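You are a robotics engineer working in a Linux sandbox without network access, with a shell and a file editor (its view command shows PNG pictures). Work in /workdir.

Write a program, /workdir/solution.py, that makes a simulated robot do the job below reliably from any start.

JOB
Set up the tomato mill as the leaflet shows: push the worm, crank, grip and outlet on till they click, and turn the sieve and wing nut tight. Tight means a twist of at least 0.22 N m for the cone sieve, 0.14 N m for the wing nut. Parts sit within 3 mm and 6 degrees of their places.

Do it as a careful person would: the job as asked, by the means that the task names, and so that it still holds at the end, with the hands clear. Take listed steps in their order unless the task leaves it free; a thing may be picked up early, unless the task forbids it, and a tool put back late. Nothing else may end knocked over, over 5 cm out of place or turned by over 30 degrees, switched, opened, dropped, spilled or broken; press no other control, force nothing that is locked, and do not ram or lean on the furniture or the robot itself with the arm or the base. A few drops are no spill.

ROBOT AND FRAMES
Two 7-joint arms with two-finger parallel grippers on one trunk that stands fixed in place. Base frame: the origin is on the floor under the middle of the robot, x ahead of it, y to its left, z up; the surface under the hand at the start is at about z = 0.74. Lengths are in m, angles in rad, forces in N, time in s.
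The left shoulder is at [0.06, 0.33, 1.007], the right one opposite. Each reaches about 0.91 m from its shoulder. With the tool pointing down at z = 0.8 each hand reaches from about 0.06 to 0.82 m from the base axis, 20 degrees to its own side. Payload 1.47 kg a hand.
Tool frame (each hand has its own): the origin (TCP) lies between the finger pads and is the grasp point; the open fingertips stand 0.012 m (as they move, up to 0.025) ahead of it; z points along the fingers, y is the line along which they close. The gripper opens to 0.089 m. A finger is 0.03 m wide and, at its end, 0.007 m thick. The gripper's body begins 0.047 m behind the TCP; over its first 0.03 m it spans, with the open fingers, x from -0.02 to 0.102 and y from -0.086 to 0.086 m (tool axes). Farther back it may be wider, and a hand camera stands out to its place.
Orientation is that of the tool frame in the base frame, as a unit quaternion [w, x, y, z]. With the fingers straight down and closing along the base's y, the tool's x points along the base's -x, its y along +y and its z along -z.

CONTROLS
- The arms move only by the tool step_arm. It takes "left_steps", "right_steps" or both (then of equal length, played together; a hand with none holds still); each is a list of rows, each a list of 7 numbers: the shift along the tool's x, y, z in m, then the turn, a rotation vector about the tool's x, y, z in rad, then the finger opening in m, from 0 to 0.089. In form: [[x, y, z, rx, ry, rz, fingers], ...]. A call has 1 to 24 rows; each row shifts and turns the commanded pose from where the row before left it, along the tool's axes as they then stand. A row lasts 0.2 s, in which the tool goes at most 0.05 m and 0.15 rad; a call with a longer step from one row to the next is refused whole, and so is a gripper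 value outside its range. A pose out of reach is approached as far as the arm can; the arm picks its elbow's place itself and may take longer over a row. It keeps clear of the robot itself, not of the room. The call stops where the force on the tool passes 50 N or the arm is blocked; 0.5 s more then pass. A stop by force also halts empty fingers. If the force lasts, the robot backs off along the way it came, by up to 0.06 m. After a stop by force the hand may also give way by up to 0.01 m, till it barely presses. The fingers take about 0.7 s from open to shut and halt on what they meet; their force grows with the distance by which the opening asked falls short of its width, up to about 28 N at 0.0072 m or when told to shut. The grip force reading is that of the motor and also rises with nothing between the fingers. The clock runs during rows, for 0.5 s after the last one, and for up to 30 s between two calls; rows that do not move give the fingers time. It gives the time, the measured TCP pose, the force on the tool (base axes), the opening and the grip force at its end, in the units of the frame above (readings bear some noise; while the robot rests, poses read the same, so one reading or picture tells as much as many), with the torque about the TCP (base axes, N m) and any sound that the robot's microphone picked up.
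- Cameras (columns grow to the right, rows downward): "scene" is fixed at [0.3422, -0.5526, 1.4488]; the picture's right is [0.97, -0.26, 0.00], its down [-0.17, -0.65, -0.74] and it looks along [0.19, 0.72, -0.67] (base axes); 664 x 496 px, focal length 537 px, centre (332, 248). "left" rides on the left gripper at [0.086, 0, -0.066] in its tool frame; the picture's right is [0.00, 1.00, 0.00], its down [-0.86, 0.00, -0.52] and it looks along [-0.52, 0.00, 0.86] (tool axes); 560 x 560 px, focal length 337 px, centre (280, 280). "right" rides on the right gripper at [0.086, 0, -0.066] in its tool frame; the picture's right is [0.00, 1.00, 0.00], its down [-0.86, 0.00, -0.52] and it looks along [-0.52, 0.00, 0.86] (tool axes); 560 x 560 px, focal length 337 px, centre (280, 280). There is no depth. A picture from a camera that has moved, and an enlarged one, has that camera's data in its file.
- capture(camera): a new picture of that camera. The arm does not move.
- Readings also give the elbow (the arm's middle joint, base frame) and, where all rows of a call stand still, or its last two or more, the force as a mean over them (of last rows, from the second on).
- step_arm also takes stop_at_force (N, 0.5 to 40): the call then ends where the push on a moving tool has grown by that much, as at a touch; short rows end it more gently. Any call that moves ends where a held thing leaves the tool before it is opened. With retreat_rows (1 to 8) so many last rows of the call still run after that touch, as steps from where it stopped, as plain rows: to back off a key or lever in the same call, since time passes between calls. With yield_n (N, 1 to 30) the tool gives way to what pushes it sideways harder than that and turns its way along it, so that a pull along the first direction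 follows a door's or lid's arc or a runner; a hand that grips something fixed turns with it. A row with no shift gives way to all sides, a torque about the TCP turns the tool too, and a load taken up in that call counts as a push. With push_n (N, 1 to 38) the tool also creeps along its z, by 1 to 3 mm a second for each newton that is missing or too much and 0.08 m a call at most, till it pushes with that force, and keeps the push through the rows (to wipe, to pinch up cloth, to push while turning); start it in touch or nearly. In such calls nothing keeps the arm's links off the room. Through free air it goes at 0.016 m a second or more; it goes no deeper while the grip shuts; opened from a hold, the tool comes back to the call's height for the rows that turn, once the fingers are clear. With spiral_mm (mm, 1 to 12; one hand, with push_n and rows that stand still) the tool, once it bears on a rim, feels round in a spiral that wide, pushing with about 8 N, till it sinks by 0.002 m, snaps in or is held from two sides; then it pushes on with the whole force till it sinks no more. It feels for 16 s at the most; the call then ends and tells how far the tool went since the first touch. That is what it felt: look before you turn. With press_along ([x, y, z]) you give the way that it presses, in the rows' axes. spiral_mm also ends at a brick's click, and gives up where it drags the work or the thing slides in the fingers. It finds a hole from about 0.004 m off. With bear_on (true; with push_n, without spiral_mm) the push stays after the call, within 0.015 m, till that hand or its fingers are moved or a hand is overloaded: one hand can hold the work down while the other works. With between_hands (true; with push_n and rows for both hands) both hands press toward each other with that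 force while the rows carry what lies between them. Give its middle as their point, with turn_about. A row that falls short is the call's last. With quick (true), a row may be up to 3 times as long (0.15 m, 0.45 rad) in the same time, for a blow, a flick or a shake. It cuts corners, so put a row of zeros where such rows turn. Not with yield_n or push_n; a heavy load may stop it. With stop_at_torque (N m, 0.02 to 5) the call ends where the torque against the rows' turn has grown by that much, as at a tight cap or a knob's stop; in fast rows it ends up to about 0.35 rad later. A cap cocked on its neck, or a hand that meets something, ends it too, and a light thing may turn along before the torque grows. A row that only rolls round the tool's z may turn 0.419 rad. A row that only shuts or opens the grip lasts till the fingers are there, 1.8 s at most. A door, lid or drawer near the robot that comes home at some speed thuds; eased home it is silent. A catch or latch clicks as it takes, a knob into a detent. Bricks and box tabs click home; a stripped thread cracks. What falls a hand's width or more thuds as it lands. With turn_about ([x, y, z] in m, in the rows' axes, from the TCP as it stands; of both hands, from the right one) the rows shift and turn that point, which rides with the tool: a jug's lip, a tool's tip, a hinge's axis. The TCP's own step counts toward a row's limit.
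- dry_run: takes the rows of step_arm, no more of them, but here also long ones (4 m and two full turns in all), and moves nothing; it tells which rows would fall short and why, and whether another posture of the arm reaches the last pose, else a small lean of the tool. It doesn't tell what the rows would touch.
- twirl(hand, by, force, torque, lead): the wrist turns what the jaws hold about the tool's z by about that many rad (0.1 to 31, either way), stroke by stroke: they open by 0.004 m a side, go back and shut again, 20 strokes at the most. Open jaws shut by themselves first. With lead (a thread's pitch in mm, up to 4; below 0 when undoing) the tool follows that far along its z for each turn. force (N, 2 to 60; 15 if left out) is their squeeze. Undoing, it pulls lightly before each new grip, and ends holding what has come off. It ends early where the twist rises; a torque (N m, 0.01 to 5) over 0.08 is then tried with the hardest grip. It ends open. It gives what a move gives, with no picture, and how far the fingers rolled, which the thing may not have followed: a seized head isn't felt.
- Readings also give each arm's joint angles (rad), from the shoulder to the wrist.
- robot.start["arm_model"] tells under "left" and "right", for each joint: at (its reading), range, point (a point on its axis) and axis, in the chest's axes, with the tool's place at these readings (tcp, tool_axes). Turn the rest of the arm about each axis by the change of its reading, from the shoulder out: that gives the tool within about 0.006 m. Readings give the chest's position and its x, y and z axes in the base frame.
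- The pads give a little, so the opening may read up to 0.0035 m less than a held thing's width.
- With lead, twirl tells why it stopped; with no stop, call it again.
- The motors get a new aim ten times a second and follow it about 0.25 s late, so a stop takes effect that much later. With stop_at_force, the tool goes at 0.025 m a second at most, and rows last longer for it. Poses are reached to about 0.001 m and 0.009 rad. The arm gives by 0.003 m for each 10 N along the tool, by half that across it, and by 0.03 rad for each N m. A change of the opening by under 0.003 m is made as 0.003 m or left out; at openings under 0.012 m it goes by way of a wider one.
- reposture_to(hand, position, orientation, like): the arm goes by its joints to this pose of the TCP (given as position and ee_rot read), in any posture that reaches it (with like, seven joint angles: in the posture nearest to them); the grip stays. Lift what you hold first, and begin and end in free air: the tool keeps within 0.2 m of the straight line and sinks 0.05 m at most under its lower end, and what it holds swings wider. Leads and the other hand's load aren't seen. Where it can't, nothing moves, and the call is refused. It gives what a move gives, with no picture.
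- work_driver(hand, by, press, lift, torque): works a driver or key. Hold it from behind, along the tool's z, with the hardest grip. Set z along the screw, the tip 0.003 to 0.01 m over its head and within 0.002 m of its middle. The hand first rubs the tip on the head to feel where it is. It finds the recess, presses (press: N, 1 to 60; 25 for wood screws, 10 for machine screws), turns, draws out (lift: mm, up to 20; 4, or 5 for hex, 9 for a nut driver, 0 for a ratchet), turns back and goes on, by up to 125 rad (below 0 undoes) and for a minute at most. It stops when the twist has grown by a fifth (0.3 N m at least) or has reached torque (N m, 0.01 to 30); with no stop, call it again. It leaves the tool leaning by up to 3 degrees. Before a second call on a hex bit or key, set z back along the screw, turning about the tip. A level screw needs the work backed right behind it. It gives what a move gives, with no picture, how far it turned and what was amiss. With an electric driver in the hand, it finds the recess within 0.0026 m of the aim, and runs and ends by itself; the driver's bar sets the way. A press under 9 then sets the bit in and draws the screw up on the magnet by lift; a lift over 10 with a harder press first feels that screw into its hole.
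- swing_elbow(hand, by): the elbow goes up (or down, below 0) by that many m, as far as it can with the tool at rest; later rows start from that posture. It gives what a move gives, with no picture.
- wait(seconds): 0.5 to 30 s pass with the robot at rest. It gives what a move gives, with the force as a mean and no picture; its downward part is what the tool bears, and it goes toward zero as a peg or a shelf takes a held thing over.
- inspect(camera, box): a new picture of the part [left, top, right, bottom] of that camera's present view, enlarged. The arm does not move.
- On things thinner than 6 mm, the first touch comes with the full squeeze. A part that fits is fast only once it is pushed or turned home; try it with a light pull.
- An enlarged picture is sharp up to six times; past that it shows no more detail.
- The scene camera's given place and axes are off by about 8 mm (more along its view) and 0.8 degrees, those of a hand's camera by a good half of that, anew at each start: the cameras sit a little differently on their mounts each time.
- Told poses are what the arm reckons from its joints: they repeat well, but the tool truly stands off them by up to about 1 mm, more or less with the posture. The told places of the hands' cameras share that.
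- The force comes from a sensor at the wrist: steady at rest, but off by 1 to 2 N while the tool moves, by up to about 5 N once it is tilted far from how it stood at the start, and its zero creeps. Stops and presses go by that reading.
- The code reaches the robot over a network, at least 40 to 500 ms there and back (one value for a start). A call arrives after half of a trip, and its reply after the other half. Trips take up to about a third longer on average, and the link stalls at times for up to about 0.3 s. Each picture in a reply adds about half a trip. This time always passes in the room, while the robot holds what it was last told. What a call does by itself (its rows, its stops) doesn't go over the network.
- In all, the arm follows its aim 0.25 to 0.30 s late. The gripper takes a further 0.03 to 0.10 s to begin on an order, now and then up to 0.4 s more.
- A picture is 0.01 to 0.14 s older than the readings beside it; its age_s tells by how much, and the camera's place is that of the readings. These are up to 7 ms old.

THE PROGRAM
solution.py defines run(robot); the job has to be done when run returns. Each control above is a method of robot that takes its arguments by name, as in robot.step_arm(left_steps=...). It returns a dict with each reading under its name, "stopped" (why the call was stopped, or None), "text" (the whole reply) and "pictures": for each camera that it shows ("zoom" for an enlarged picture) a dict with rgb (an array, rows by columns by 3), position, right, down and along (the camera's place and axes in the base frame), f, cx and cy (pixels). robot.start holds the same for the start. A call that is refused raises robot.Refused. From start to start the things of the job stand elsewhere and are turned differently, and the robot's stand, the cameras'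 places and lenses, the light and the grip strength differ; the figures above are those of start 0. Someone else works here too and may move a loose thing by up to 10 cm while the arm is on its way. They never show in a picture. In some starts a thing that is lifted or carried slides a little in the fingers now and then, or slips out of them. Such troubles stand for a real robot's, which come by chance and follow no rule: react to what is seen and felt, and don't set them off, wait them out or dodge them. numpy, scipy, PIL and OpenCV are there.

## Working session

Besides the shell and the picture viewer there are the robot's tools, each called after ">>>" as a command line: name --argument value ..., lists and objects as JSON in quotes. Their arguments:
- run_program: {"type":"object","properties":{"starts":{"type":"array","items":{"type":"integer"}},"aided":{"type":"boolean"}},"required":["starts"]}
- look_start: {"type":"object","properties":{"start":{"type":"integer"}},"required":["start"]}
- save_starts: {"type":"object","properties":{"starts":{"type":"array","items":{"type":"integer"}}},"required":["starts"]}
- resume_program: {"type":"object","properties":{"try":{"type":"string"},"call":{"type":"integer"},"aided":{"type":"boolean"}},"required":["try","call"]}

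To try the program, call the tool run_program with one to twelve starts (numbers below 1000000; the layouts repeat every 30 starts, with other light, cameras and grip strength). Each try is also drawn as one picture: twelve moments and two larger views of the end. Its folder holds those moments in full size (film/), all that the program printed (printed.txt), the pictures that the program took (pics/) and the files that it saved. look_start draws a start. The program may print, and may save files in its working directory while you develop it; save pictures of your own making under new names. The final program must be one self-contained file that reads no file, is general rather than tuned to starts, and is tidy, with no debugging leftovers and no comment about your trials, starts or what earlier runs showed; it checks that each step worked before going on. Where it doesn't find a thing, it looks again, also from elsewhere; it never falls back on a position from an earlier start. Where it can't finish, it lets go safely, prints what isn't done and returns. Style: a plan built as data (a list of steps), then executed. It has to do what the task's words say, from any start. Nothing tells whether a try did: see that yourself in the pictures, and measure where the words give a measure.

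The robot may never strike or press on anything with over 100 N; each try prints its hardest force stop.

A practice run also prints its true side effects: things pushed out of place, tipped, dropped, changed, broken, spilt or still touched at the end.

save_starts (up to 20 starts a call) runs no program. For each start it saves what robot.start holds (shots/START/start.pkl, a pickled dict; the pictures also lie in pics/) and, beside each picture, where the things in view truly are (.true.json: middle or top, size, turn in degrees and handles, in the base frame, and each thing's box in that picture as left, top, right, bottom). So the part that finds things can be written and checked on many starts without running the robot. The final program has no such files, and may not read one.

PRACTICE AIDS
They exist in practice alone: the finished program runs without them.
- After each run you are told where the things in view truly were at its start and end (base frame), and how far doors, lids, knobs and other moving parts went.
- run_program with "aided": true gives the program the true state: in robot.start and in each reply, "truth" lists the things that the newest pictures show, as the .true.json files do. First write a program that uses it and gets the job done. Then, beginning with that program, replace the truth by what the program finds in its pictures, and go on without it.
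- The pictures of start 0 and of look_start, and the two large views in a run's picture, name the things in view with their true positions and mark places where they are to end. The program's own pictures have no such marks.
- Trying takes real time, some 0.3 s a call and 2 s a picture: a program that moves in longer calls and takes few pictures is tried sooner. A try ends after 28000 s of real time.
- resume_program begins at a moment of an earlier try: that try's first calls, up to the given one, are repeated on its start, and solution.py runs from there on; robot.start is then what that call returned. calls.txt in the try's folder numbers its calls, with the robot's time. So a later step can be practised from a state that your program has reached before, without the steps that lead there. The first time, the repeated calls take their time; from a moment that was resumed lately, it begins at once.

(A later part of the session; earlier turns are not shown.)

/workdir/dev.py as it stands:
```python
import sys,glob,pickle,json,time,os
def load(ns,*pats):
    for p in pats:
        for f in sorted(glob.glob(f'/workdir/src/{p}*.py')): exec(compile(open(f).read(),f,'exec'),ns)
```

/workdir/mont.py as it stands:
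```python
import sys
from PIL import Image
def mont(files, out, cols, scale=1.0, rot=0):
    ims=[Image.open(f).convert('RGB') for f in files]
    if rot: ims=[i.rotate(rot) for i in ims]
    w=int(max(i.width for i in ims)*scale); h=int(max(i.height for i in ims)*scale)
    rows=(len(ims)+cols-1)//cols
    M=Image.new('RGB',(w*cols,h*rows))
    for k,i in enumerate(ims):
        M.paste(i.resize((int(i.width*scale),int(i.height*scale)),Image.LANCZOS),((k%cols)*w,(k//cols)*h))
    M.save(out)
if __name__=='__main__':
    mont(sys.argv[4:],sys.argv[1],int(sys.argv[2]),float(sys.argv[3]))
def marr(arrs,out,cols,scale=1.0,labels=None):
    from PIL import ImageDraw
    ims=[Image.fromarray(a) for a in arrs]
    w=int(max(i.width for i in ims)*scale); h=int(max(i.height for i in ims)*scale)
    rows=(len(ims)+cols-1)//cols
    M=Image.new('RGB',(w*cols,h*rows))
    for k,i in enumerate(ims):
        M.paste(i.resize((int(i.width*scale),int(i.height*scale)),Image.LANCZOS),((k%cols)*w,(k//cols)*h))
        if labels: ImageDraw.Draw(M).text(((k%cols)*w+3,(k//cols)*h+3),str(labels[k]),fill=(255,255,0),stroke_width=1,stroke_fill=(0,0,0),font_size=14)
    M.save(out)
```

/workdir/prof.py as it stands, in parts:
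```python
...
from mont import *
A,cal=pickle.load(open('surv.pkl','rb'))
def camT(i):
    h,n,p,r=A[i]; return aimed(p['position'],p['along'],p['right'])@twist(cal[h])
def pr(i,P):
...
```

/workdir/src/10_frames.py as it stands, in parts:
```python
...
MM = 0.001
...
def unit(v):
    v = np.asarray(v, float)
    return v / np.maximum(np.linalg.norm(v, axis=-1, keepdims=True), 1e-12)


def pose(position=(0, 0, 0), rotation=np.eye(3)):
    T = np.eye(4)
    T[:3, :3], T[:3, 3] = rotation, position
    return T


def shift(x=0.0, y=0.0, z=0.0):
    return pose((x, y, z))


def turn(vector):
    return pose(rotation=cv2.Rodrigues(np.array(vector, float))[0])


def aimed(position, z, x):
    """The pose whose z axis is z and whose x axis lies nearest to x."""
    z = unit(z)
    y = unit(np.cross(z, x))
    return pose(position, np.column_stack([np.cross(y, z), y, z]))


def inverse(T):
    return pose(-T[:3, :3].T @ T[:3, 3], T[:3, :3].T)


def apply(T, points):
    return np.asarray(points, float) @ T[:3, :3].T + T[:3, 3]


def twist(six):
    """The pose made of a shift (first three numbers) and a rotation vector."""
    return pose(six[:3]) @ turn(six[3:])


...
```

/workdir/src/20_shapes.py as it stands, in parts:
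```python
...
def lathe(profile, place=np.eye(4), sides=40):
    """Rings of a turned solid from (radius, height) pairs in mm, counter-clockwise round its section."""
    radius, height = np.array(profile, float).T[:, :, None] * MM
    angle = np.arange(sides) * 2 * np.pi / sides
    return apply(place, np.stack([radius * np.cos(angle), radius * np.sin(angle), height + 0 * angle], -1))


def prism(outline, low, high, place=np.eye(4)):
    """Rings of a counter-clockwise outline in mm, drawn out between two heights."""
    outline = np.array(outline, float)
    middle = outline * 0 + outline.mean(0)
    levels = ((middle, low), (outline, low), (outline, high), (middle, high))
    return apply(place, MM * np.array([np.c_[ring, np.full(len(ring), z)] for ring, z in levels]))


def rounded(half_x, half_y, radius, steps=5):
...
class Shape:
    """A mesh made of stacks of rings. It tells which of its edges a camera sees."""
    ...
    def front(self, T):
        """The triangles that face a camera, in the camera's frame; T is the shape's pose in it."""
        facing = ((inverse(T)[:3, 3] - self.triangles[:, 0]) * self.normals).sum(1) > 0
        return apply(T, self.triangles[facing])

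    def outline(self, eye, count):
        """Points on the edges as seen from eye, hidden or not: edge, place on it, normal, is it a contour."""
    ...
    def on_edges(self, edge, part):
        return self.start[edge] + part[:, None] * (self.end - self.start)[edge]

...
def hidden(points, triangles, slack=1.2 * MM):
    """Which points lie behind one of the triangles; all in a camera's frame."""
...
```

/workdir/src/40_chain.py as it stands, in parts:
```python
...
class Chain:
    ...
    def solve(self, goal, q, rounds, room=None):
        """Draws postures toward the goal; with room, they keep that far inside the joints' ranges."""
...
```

View /workdir/v/m1.png

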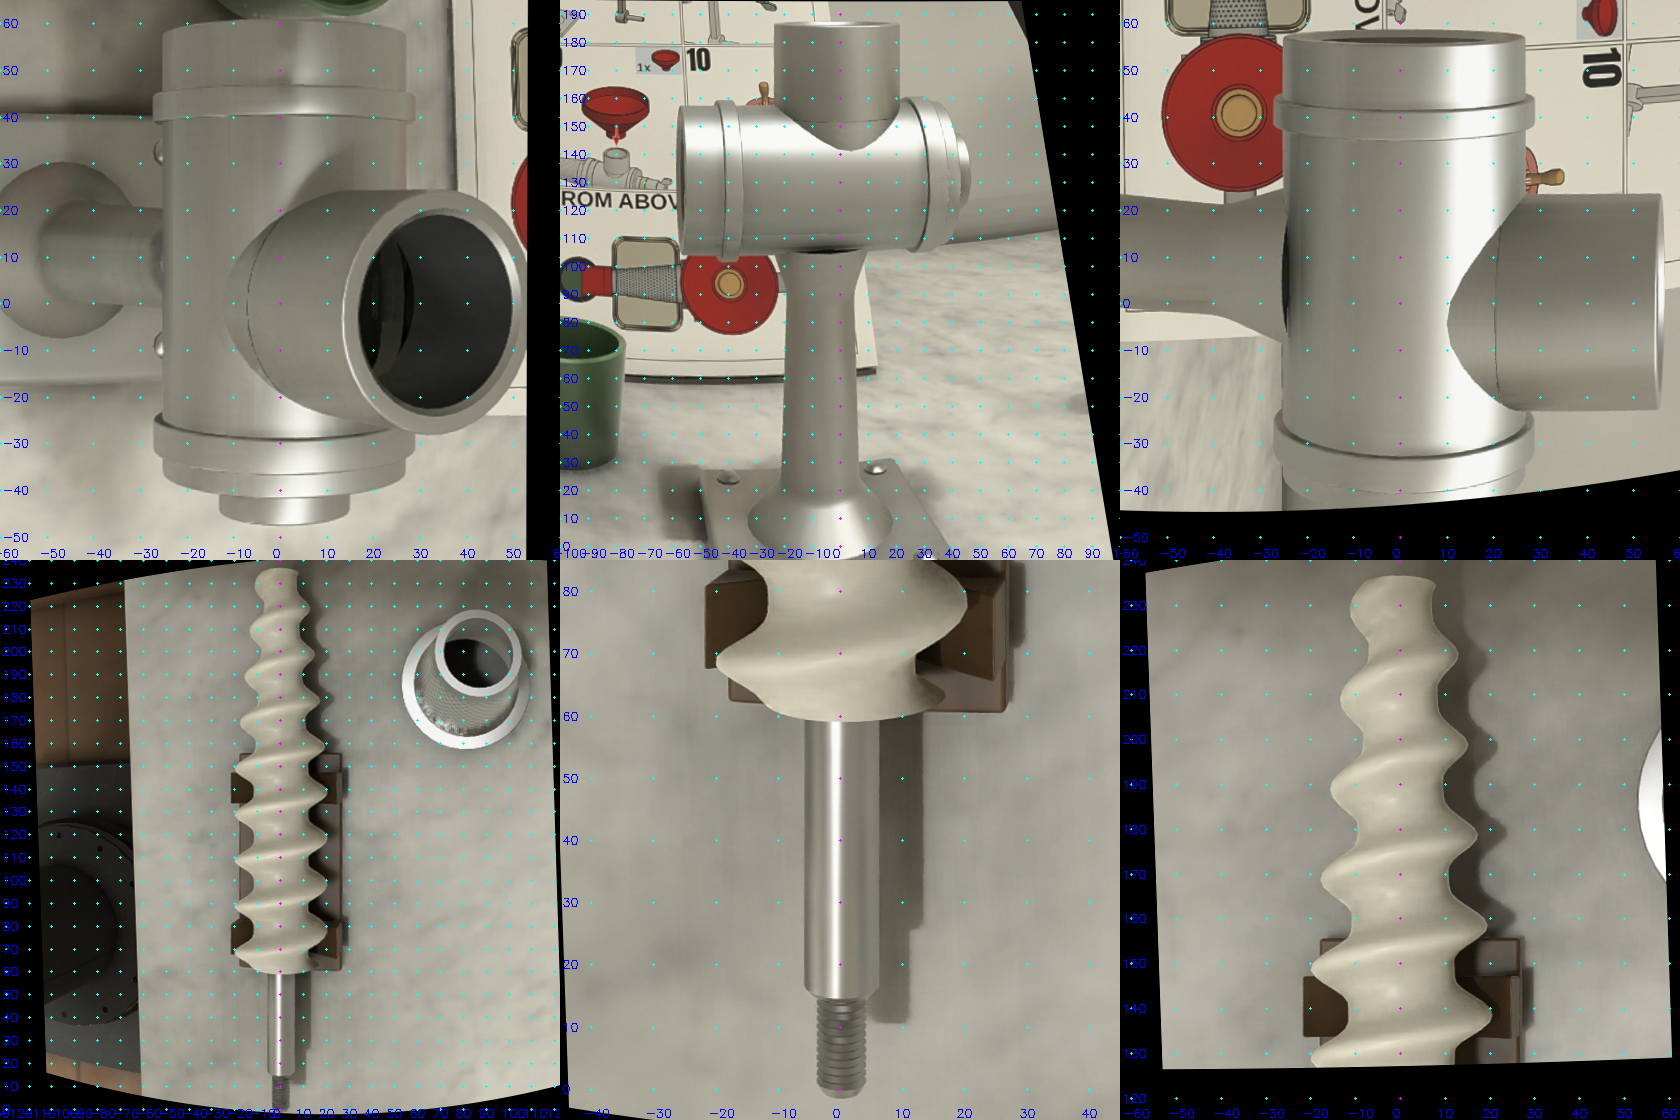

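View /workdir/v/m2.png

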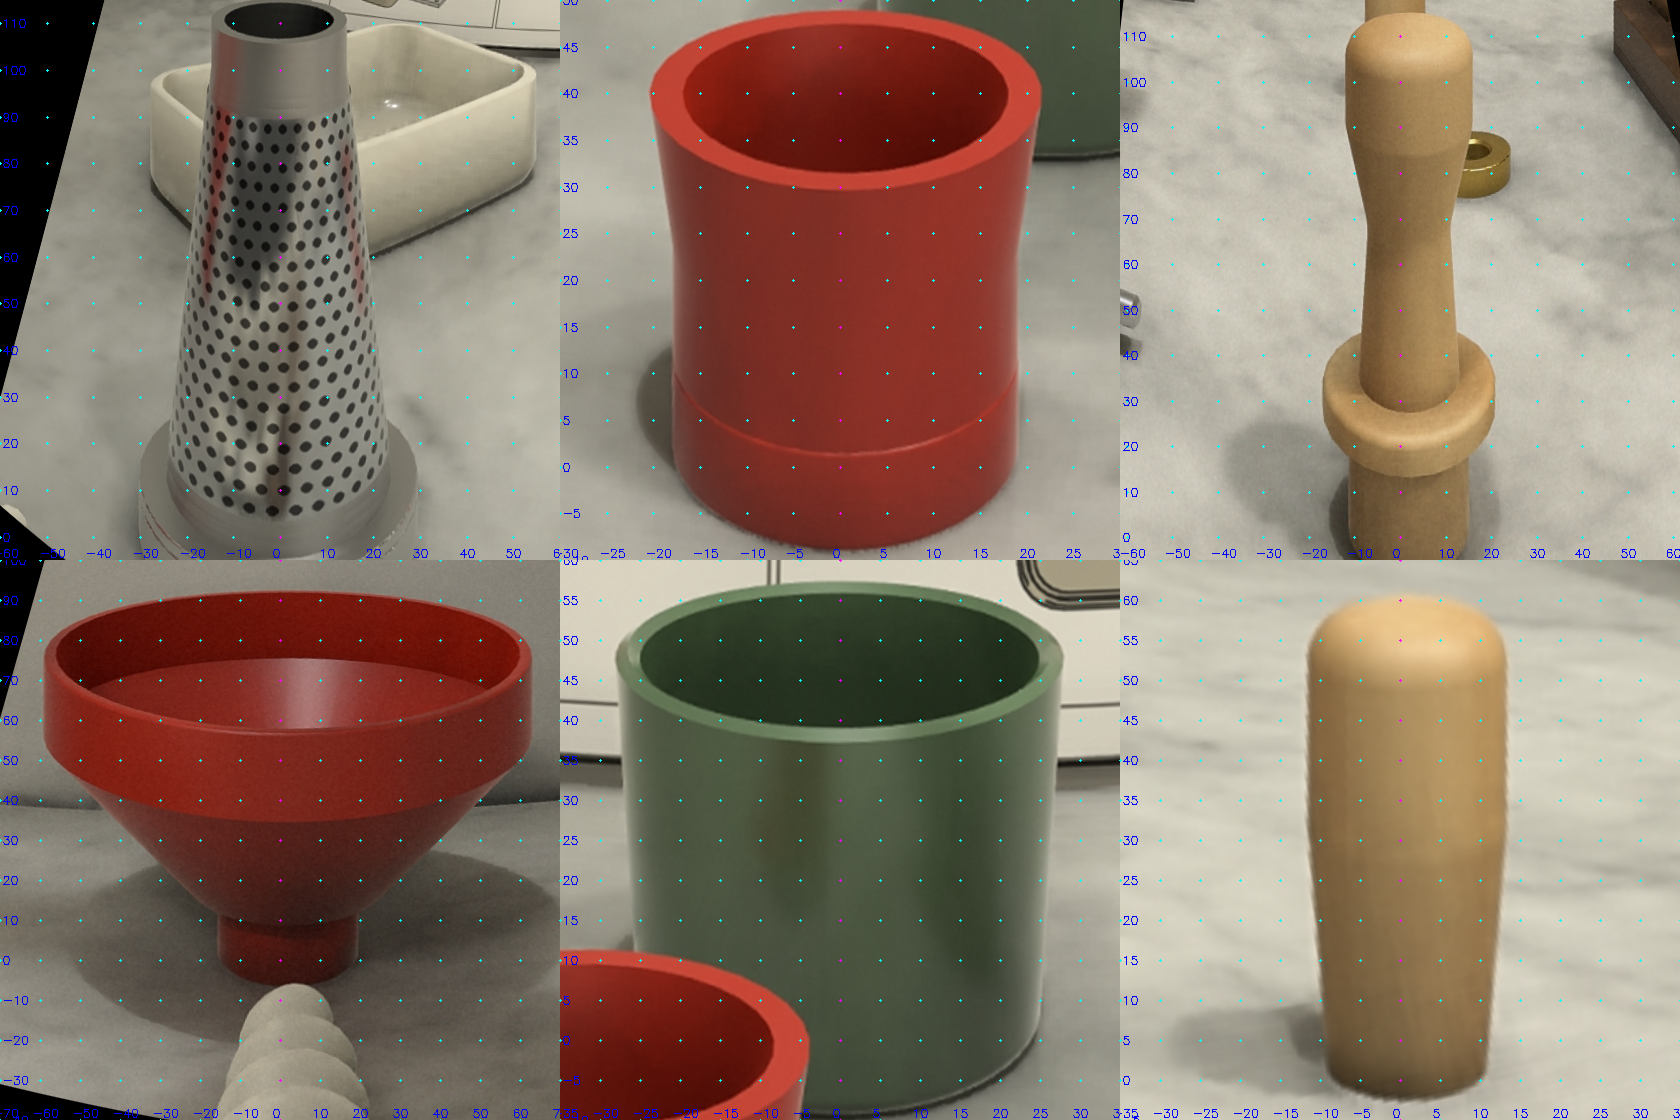

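```bash
cd /workdir; cat > src/30_fit.py <<'EOF'
# ---------------------------------------------------------------- fitting shapes to pictures

class View:
    """A hand camera's picture with the pose and opening that its hand had."""

    def __init__(self, picture, hand, tool, gap):
        self.rgb, self.hand, self.tool, self.gap = np.asarray(picture["rgb"])[..., :3], hand, tool, gap
        self.f, self.centre = picture["f"], np.array([picture["cx"], picture["cy"]]) - 0.5
        self.size = np.array(self.rgb.shape[1::-1])
        self.slopes = {}

    def project(self, points):
        return points[..., :2] / np.maximum(points[..., 2:], 0.005) * self.f + self.centre

    def shows(self, pixels, border=4):
        return ((pixels > border) & (pixels < self.size - 1 - border)).all(-1)

    def tones(self, blur):
        """Brightness, red against green and green against blue, as logarithms."""
        light = np.log(cv2.GaussianBlur(self.rgb.astype(np.float32), (0, 0), blur) + 25)
        return light @ np.array([[0.3, 1, 0], [0.5, -1, 1], [0.2, 0, -1]], np.float32)

    def slope(self, blur):
        """Each pixel's edge as a vector across it, in units of a just noticeable edge."""
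        if blur not in self.slopes:
            tones = self.tones(blur)
            across, down = (cv2.Scharr(tones, -1, *order, scale=blur / 32) for order in ((1, 0), (0, 1)))
            lead = np.argmax(across ** 2 + down ** 2, -1)[..., None]
            slope = np.concatenate([np.take_along_axis(part, lead, -1) for part in (across, down)], -1)
            level = np.exp(tones[..., :1])
            slope *= level / cv2.GaussianBlur(level, (0, 0), 4 * blur)[..., None]
            self.slopes[blur] = slope / max(0.009, 2.5 * np.percentile(np.hypot(*slope[::4, ::4].T), 35))
        return self.slopes[blur]

    def edges_across(self, pixels, normals, reach):
        """Edges on the lines through the pixels along their normals: offsets and how clear each is."""
        step = max(0.7, reach / 14)
        offsets = np.arange(-int(reach / step) - 2, int(reach / step) + 3) * step
        slope, sideways = self.slope(2 ** int(np.clip(np.log2(step) + 0.5, 0, 3))), normals[:, ::-1] * [-1, 1]
        mean = 0
        for aside in (-2, 0, 2):
            spots = (pixels + aside * max(step, 1) * sideways)[:, None] + offsets[:, None] * normals[:, None]
            mean = mean + cv2.remap(slope, spots.astype(np.float32), None, cv2.INTER_CUBIC) / 3
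        strength = np.abs((mean * normals[:, None]).sum(-1))
        square_on = (strength ** 2 / ((mean ** 2).sum(-1) + 1e-9))[:, 1:-1]
        before, here, after = strength[:, :-2], strength[:, 1:-1], strength[:, 2:]
        peak = (here > before) & (here >= after)
        found = offsets[1:-1] + peak * 0.5 * step * (after - before) / np.maximum(2 * here - before - after, 1e-9)
        clear = peak * square_on ** 4 * here ** 2 / (here ** 2 + 1)
        return found, clear, np.sqrt(here / (here.max(1, keepdims=True) + 1e-9))


@dataclass
class Sight:
    """One shape in one picture. place gives its pose in the camera's frame for the numbers being fitted."""
    view: View
    shape: Shape
    place: object
    cover: np.ndarray
    count: int = 500

    def trace(self, x):
        """The edge points that the picture shows: points on the shape, pixels, normals, contour flags."""
        T = self.place(x)
        edge, part, normals, contour = self.shape.outline(inverse(T)[:3, 3], self.count)
        points = self.shape.on_edges(edge, part)
        seen = apply(T, points)
        pixels = self.view.project(seen)
        keep = np.flatnonzero(self.view.shows(pixels) & (seen[:, 2] > 0.02))
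        keep = keep[~hidden(seen[keep], np.concatenate([self.shape.front(T), self.cover]))]
        self.marks = edge[keep], part[keep]
        return points[keep], pixels[keep], unit((normals[keep] @ T[:3, :3].T)[:, :2]), contour[keep]

    def scale(self, x):
        """Pixels to the metre at the shape."""
        return self.view.f / max(apply(self.place(x), self.shape.middle)[2], 0.05)

    def support(self, x, tolerance=0.5 * MM):
        """For each edge point that should show, how well the picture bears it out (0 to 1)."""
        _, pixels, normals, _ = self.trace(x)
        if not len(pixels):
            return np.zeros(0)
        width = max(1.0, tolerance * self.scale(x))
        found, clear, _ = self.view.edges_across(pixels, normals, 2 * width)
        return (clear * np.exp(-0.5 * (found / width) ** 2)).max(1)


def fit(sights, spread, reaches, x=None):
    """Moves the numbers x, each expected within its spread, till the shapes' edges lie on those pictured.

    Gives the numbers and the share of the edges that the pictures bear out.
    """
    spread = np.asarray(spread, float)
    x = np.zeros(len(spread)) if x is None else np.array(x, float)
    for reach in reaches:
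        terms = []
        for sight in sights:
            points, pixels, normals, contour = sight.trace(x)
            if len(points) < 5:
                continue
            scale = sight.scale(x)
            moved = [sight.view.project(apply(sight.place(x + nudge), points)) for nudge in np.eye(len(x)) * 1e-6]
            J = ((np.array(moved) - pixels) * normals).sum(-1).T / 1e-6 * spread
            width = max(reach * MM * scale, 2.0)
            found, clear, rank = sight.view.edges_across(pixels, normals, width)
            trust = np.where(contour, 1.0, 0.5) / (1 + (0.4 * MM * scale) ** 2)
            terms.append((J, found, clear * rank, width, trust))
        step = np.zeros(len(x))
        for narrowing in np.geomspace(0.7, 0.25, 10):
            matrix, pull = np.eye(len(x)), -x / spread
            for J, found, clear, width, trust in terms:
                near = clear * np.exp(-0.5 * ((found - (J @ step)[:, None]) / (narrowing * width)) ** 2)
                total = near.sum(1)
                weight = trust / (total + 0.3)
                matrix += J.T @ (J * (weight * total)[:, None])
                pull += J.T @ (weight * (near * found).sum(1))
            step = np.linalg.solve(matrix, pull)
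        x += step * spread
    support = np.concatenate([sight.support(x) for sight in sights])
    return x, support.sum() / (len(support) + 10)


EOF
cat > dims.py <<'EOF'
from dev import *
load(globals(),'00','10','20','30')
from mont import *
np.set_printoptions(precision=2,suppress=True,linewidth=200)
A,cal=pickle.load(open('surv.pkl','rb'))
def camT(i):
    h,n,p,r=A[i]; return aimed(p['position'],p['along'],p['right'])@twist(cal[h])
NO=np.zeros((0,3,3))
def draw(s,x,im=None):
    im=s.view.rgb.copy() if im is None else im
    _,px,n,c=s.trace(x); su=s.support(x)
    for p,k in zip(px,su): cv2.circle(im,tuple(np.round(p*16).astype(int).tolist()),14,(0,255,0) if k>0.4 else (0,80,255),-1,cv2.LINE_AA,4)
    return im
def dimfit(build,d0,T0,idx,fixed=(),dsig=1.5,reaches=(4,3,2,1.5,1,0.7,0.7),tilt=0.002,zs=0.5,cover=None,count=900):
    names=[k for k in d0 if k not in fixed]; nd=len(names)
    V=[View(A[i][2],A[i][0],None,None) for i in idx]
    sp=np.r_[np.full(nd,dsig),[5e-3,5e-3,zs*MM,tilt,tilt,0.1],np.tile([.15*MM]*3+[0.0003]*3,len(idx))]
    def shp(x): return build(**{**d0,**{k:d0[k]+x[j] for j,k in enumerate(names)}})
    def world(x): return pose(T0[:3,3]+x[nd:nd+3])@turn(x[nd+3:nd+6])@pose(rotation=T0[:3,:3])
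    def place(k): return lambda x: inverse(camT(idx[k])@twist(x[nd+6+6*k:nd+12+6*k]))@world(x)
    x=np.zeros(len(sp))
    for it,reach in enumerate(reaches):
        s0=shp(x); sh=[shp(x+np.eye(len(x))[j]*1e-5) for j in range(nd)]; terms=[]
        spr=sp.copy()
        if it<1: spr[:nd]*=0.02
        for k,v in enumerate(V):
            s=Sight(v,s0,place(k),NO if cover is None else cover(idx[k]),count); pts,px,n,c=s.trace(x)
            if len(pts)<5: continue
            mv=[(v.project(apply(s.place(x),b.on_edges(*s.marks)))-px)/1e-5 for b in sh]+[(v.project(apply(s.place(x+e*1e-6),pts))-px)/1e-6 for e in np.eye(len(x))[nd:]]
            J=(np.array(mv)*n).sum(-1).T*spr; sc=s.scale(x); w=max(2,reach*MM*sc); f,cl,rk=v.edges_across(px,n,w)
            terms.append((J,f,cl*rk,w,np.where(c,1,.5)/(1+(.4*MM*sc)**2)))
        step=np.zeros(len(x))
        for nar in np.geomspace(.7,.25,12):
            M,b=np.eye(len(x)),-x/spr
            for J,f,cl,w,tr in terms:
                near=cl*np.exp(-.5*((f-(J@step)[:,None])/(nar*w))**2); t=near.sum(1); wt=tr/(t+.3)
                M+=J.T@(J*(wt*t)[:,None]); b+=J.T@(wt*(near*f).sum(1))
            step=np.linalg.solve(M,b)
        x+=step*spr
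    s0=shp(x); S=[Sight(v,s0,place(k),NO if cover is None else cover(idx[k]),500) for k,v in enumerate(V)]
    print(build.__name__,{k:round(float(d0[k]+x[j]),2) for j,k in enumerate(names)},'\n  pos',world(x)[:3,3]*1000,np.degrees(x[nd+3:nd+6]),'sup',np.array([s.support(x).mean() for s in S]),'cam',np.abs(x[nd+6:].reshape(-1,6)[:,:3]).max(1)*1000)
    return [draw(s,x) for s in S]
EOF
cat > d1.py <<'EOF'
from dims import *
AY=aimed((0,0,0),Y,Z)
def mill(rb,rr,ym,y1,y2,y3,y4,ye,yb,rboss,rh,rbore,rch,rt,zt,rti,rtc,yc,bx,by,zb,rf,rc,zc,H):
    return Shape(lathe([(rh,yb),(rboss,yb),(rboss,ye),(rb,ye),(rb,y4),(rr,y4),(rr,y3),(rb,y3),(rb,y2),(rr,y2),(rr,y1),(rb,y1),(rb,ym),(rch,ym),(rbore,ym-1.5),(rbore,-32),(rh,-32),(rh,yb)],AY),
      lathe([(rti,18),(rt,10),(rt,zt),(rtc,zt),(rti,zt-2),(rti,18)]),
      lathe([(0,zb-H),(rf,zb-H),(rc,zc-H),(12,-42),(16,-26),(0,-26)],shift(y=yc*MM)),
      prism(rounded(bx,by,1.5,3),-H,zb-H,shift(y=yc*MM)))
I=dimfit(mill,dict(rb=26,rr=28,ym=57,y1=43.5,y2=38,y3=-26,y4=-32,ye=-36,yb=-45,rboss=14,rh=6.3,rbore=21,rch=22.5,rt=23,zt=54,rti=18.5,rtc=20,yc=7,bx=45,by=40,zb=6,rf=25,rc=14,zc=22,H=131),shift(0.65,0.0175,0.871),[12,14,15,70,73,76,50,81,86],zs=2,fixed=())
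marr(I,'v/m1.png',3)
EOF
time python3 d1.py
```

```text
mill {'rb': 26.01, 'rr': 28.01, 'ym': 56.02, 'y1': 42.9, 'y2': 37.41, 'y3': -26.07, 'y4': -32.9, 'ye': -37.83, 'yb': -45.98, 'rboss': 13.91, 'rh': 6.37, 'rbore': 21.21, 'rch': 20.84, 'rt': 22.53, 'zt': 55.11, 'rti': 17.66, 'rtc': 19.03, 'yc': 6.02, 'bx': 42.62, 'by': 39.07, 'zb': 7.43, 'rf': 26.01, 'rc': 14.08, 'zc': 20.21, 'H': 129.93} 
  pos [650.56  18.31 871.04] [ 0.09 -0.03  0.11] sup [0.72 0.74 0.8  0.78 0.82 0.82 0.72 0.74 0.75] cam [0.51 0.31 0.31 0.2  0.44 0.49 0.5  0.48 0.26]
real	0m6.652s
user	0m7.475s
sys	0m0.288s
```

View /workdir/v/m1.png

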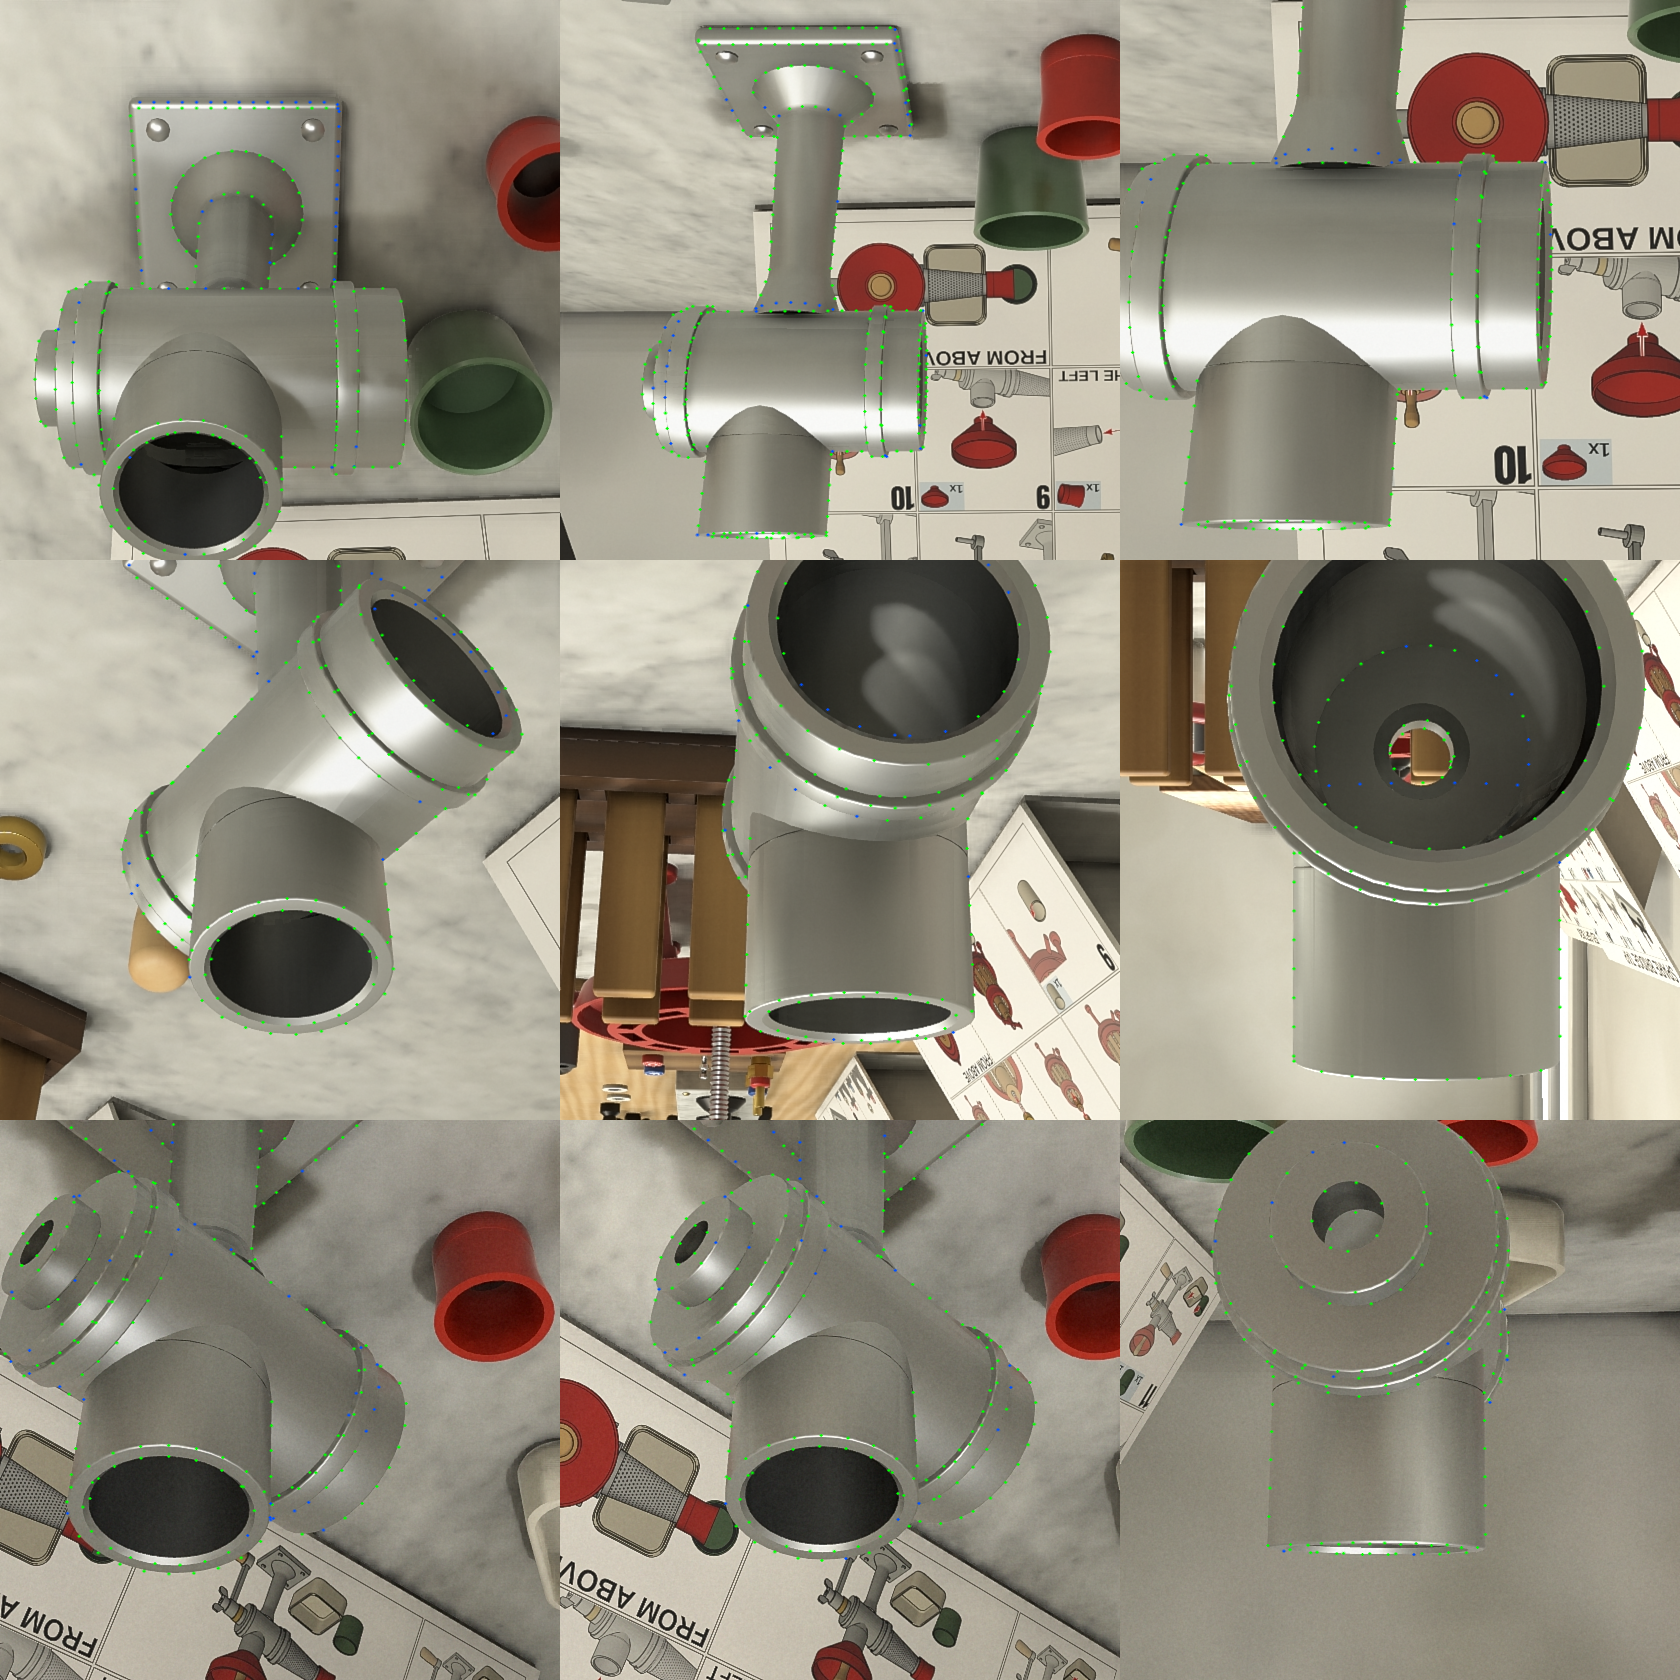

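```bash
cd /workdir; cat > d2.py <<'EOF'
from dims import *
def yaw(a): return turn(Z*np.radians(a))
def worm(z1,z2,L,rt,rs,ro,rc,zt,ro2,rc2,pitch,power,ramp,hand):
    z=np.linspace(z2,L,88)[:,None]; a=np.arange(20)*2*np.pi/20+hand*2*np.pi*(z-z2)/(20+pitch/10)
    outer=np.interp(z,[zt,L],[ro,ro2]); core=np.interp(z,[zt,L],[rc,rc2])
    r=core+(outer-core)*(0.5+0.5*np.cos(np.arange(20)*2*np.pi/20))**power*np.minimum(1,0.3+(z-z2)/ramp)
    rings=np.stack([r*np.cos(a),r*np.sin(a),z+0*a],-1)*MM
    return Shape(np.concatenate([rings[:1]*Z,rings,rings[-1:]*Z]),lathe([(0,0),(rt-.8,0),(rt,.8),(rt,z1),(rs-.8,z1),(rs,z1+.8),(rs,z2),(0,z2)],sides=24))
def crank(rh,lh,ri,za,ta,wa,rb,zb0,zb1,rp,zp,D):
    return Shape(lathe([(ri,0),(rh,0),(rh,lh),(ri,lh),(ri,0)]),prism([(10,-wa),(D-10,-wa),(D-10,wa),(10,wa)],za-ta,za+ta),lathe([(0,zb0),(rb,zb0),(rb,zb1),(rp,zb1),(rp,zp-.8),(rp-.8,zp),(0,zp)],shift(D*MM)))
def nut(r,h,ri,t,x1,z1,x2,z2,z3,x4,zt,x5,z5):
    W=[(x1,z1),(x2,z2),(x2,zt-1.5),(x2-1.5,zt),(x4,zt),(x5,z5)]
    return Shape(lathe([(ri,0),(r,0),(r,h),(ri,h),(ri,0)]),*[prism(W,-t,t,aimed((0,0,0),-s*Y,s*X)) for s in(1,-1)])
def bush(r,h,ri,rc,zc): return Shape(lathe([(rc,0),(r,0),(r,h),(rc,h),(ri,h-zc),(ri,zc),(rc,0)]))
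def grip(r0,r1,z1,r2,f,h): return Shape(lathe([(0,0),(r0,0),(r1,z1),(r2,h-f),(r2-.13*f,h-.5*f),(r2-.5*f,h-.13*f),(r2-f,h),(0,h)]))
def pusher(r0,z0,rc,z1,r1,r2,z2,r3,z3,f,h): return Shape(lathe([(0,0),(r0,0),(r0,z0),(rc-1,z0),(rc,z0+1),(rc,z1-1),(rc-1,z1),(r1,z1),(r2,z2),(r3,z3),(r3,h-f),(r3-.13*f,h-.5*f),(r3-.5*f,h-.13*f),(r3-f,h),(0,h)]))
def sieve(rf,zf,r1,z1,r2,z2,r3,h,ri): return Shape(lathe([(21,0),(rf,0),(rf,zf),(r1,zf),(r1,z1),(r2,z2),(r3,h),(ri,h),(21,0)]))
def outlet(r0,z1,r1,h,ri,rj): return Shape(lathe([(rj,0),(r0,0),(r0,z1),(r1,h),(ri,h),(rj,z1),(rj,0)]))
def hopper(r0,z0,r1,z1,h,ri,zi,rk,zk,rb): return Shape(lathe([(rb,0),(r0,0),(r0,z0),(r1,z1),(r1,h),(ri,h),(ri,zi),(rk,zk),(rb,zk),(rb,0)],sides=60))
def cup(r0,r1,h,ri,zb): return Shape(lathe([(0,0),(r0,0),(r1,h-.7),(ri,h-.7),(r0-3,zb),(0,zb)]))
def dish(a,b,r,s,h,t):
    return Shape(np.array([np.c_[rounded(a-i,b-i,r-i)*k,np.full(20,z)] for i,z,k in[(s,0,0),(s,0,1),(0,h-1,1),(1,h,1),(t,h,1),(s+t,3,1),(s+t,3,0)]])*MM)
I=[]
wa=yaw(88)[:3,0]
W=aimed(np.array([0.431,0.171,0.766])-wa*0.1165,wa,Z)
d=dict(z1=15,z2=60,L=233,rt=3.9,rs=6,ro=20,rc=12,zt=145,ro2=10,rc2=6.5,pitch=0,power=2,ramp=8,hand=1)
best=max((Sight(View(A[4][2],0,0,0),worm(**{**d,'hand':hd}),lambda x:inverse(camT(4))@W@yaw(a),NO).support(0,1.5*MM).mean(),a,hd) for a in range(0,360,30) for hd in(1,-1)); print(best)
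I+=dimfit(worm,{**d,'hand':best[2]},W@yaw(best[1]),[4,5,6,44],fixed=['hand'],count=2000,reaches=(3,2,2,1.5,1,.7))[1:]
C=aimed([0.501,-0.019,0.7525],yaw(-9)[:3,1]*-1,yaw(-9)[:3,0])@shift(-0.045,0,-0.025)
I+=dimfit(crank,dict(rh=12.5,lh=20,ri=6.3,za=11,ta=3.5,wa=7,rb=12,zb0=4,zb1=20,rp=4,zp=50,D=90),C,[31,35,42,43,20],tilt=.02)[:2]
I+=dimfit(nut,dict(r=10,h=13,ri=4.3,t=2,x1=9,z1=3,x2=21,z2=13,z3=23,x4=15,zt=25,x5=8,z5=12),shift(.377,-.178,.74)@yaw(72),[32,36,45],reaches=(3,3,2,2,1.5,1,.7,.7),dsig=2)
I+=dimfit(bush,dict(r=14,h=10,ri=6.4,rc=7.4,zc=1),shift(.642,-.152,.74),[83,33,20],reaches=(2,1.5,1,.7,.5))[:1]
marr(I,'v/m1.png',3); I=[]
I+=dimfit(grip,dict(r0=10,r1=12.5,z1=32,r2=12.5,f=5,h=57),shift(.706,-.129,.74),[82,20,30])[:1]
I+=dimfit(pusher,dict(r0=13.3,z0=24,rc=19,z1=33,r1=11,r2=9,z2=67,r3=14,z3=91,f=7,h=113),shift(.498,-.118,.74),[39,20,30,13,40])[:1]
I+=dimfit(sieve,dict(rf=30,zf=10,r1=24,z1=17,r2=15,z2=96,r3=14.5,h=109,ri=12),shift(.515,.238,.74),[17,7,19,63])[:2]
I+=dimfit(outlet,dict(r0=18.5,z1=21,r1=21,h=38,ri=17.5,rj=15),shift(.631,.141,.74),[66,16,50])[:1]
I+=dimfit(hopper,dict(r0=17.3,z0=12,r1=62,z1=56,h=76,ri=58.5,zi=58,rk=20,zk=20,rb=13.7),shift(.436,.39,.74),[64,46,63,51,3],dsig=3,reaches=(5,5,4,3,2,1.5,1))[:2]
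I+=dimfit(cup,dict(r0=25,r1=28,h=46,ri=25,zb=3),shift(.721,.121,.74),[67,18,12,14])[:1]
I+=dimfit(dish,dict(a=42.5,b=57.5,r=14,s=3,h=36,t=3),shift(.657,.298,.74)@yaw(63),[65,8,17])[:1]
marr(I,'v/m2.png',3)
EOF
time python3 d2.py
```

```text
(np.float64(0.7344251728613646), 120, 1)
worm {'z1': 15.75, 'z2': 58.99, 'L': 232.91, 'rt': 3.88, 'rs': 6.06, 'ro': 20.89, 'rc': 12.51, 'zt': 147.1, 'ro2': 11.5, 'rc2': 6.78, 'pitch': 1.11, 'power': 1.87, 'ramp': 4.98} 
  pos [427.34  55.03 766.19] [ 0.07  0.   -0.04] sup [0.59 0.66 0.63 0.65] cam [0.08 0.1  0.11 0.28]
crank {'rh': 12.48, 'lh': 19.61, 'ri': 6.28, 'za': 11.98, 'ta': 2.77, 'wa': 7.27, 'rb': 12.44, 'zb0': 4.53, 'zb1': 19.28, 'rp': 3.99, 'zp': 49.61, 'D': 90.12} 
  pos [461.28  11.73 753.42] [ 0.79 -0.05 -0.17] sup [0.81 0.81 0.75 0.89 0.7 ] cam [0.26 0.21 0.14 0.14 0.18]
nut {'r': 9.64, 'h': 14.47, 'ri': 4.35, 't': 1.81, 'x1': 10.21, 'z1': 4.5, 'x2': 20.79, 'z2': 11.54, 'z3': 23.0, 'x4': 12.44, 'zt': 24.93, 'x5': 8.88, 'z5': 14.3} 
  pos [ 376.89 -179.75  740.06] [-0.01 -0.06  0.3 ] sup [0.77 0.81 0.82] cam [0.05 0.27 0.23]
bush {'r': 13.82, 'h': 9.96, 'ri': 6.38, 'rc': 7.37, 'zc': 1.03} 
  pos [ 642.87 -153.85  740.85] [0.09 0.18 0.03] sup [0.94 0.94 0.79] cam [0.12 0.16 0.2 ]
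grip {'r0': 9.94, 'r1': 12.52, 'z1': 30.73, 'r2': 12.51, 'f': 5.93, 'h': 56.83} 
  pos [ 706.5  -130.99  740.59] [0.   0.01 0.31] sup [0.96 0.94 0.83] cam [0.16 0.27 0.19]
pusher {'r0': 13.18, 'z0': 27.9, 'rc': 18.89, 'z1': 35.74, 'r1': 10.95, 'r2': 9.06, 'z2': 68.85, 'r3': 13.96, 'z3': 91.33, 'f': 6.2, 'h': 112.34} 
  pos [ 498.31 -119.56  740.  ] [ 0.05  0.03 -1.64] sup [0.83 0.79 0.74 0.69 0.62] cam [0.37 0.21 0.18 0.15 0.03]
sieve {'rf': 29.45, 'zf': 13.5, 'r1': 24.0, 'z1': 16.53, 'r2': 14.79, 'z2': 99.76, 'r3': 14.5, 'h': 111.02, 'ri': 11.71} 
  pos [515.27 238.91 739.63] [ 0.19 -0.01  1.3 ] sup [0.77 0.89 0.85 0.69] cam [0.08 0.16 0.02 0.14]
outlet {'r0': 18.49, 'z1': 21.58, 'r1': 21.03, 'h': 37.93, 'ri': 17.46, 'rj': 15.51} 
  pos [632.71 140.55 740.3 ] [ 0.11 -0.04 -1.34] sup [0.96 0.97 0.92] cam [0.18 0.5  0.43]
hopper {'r0': 17.08, 'z0': 10.65, 'r1': 60.97, 'z1': 55.06, 'h': 75.38, 'ri': 58.22, 'zi': 57.74, 'rk': 22.07, 'zk': 22.03, 'rb': 14.38} 
  pos [436.83 390.52 741.16] [-0.12  0.07 -1.62] sup [0.92 0.86 0.87 0.77 0.82] cam [0.29 0.3  0.11 0.13 0.21]
cup {'r0': 24.42, 'r1': 28.04, 'h': 46.15, 'ri': 24.95, 'zb': 2.36} 
  pos [721.65 121.53 741.89] [ 0.08 -0.1   2.55] sup [0.9  0.82 0.76 0.76] cam [0.22 0.16 0.16 0.2 ]
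dish {'a': 41.54, 'b': 56.25, 'r': 11.14, 's': -0.21, 'h': 36.35, 't': 0.81} 
  pos [660.94 299.27 740.11] [-0.17 -0.06 -0.6 ] sup [0.7  0.57 0.42] cam [0.16 0.12 0.09]
real	0m19.273s
user	0m24.705s
sys	0m0.564s
```

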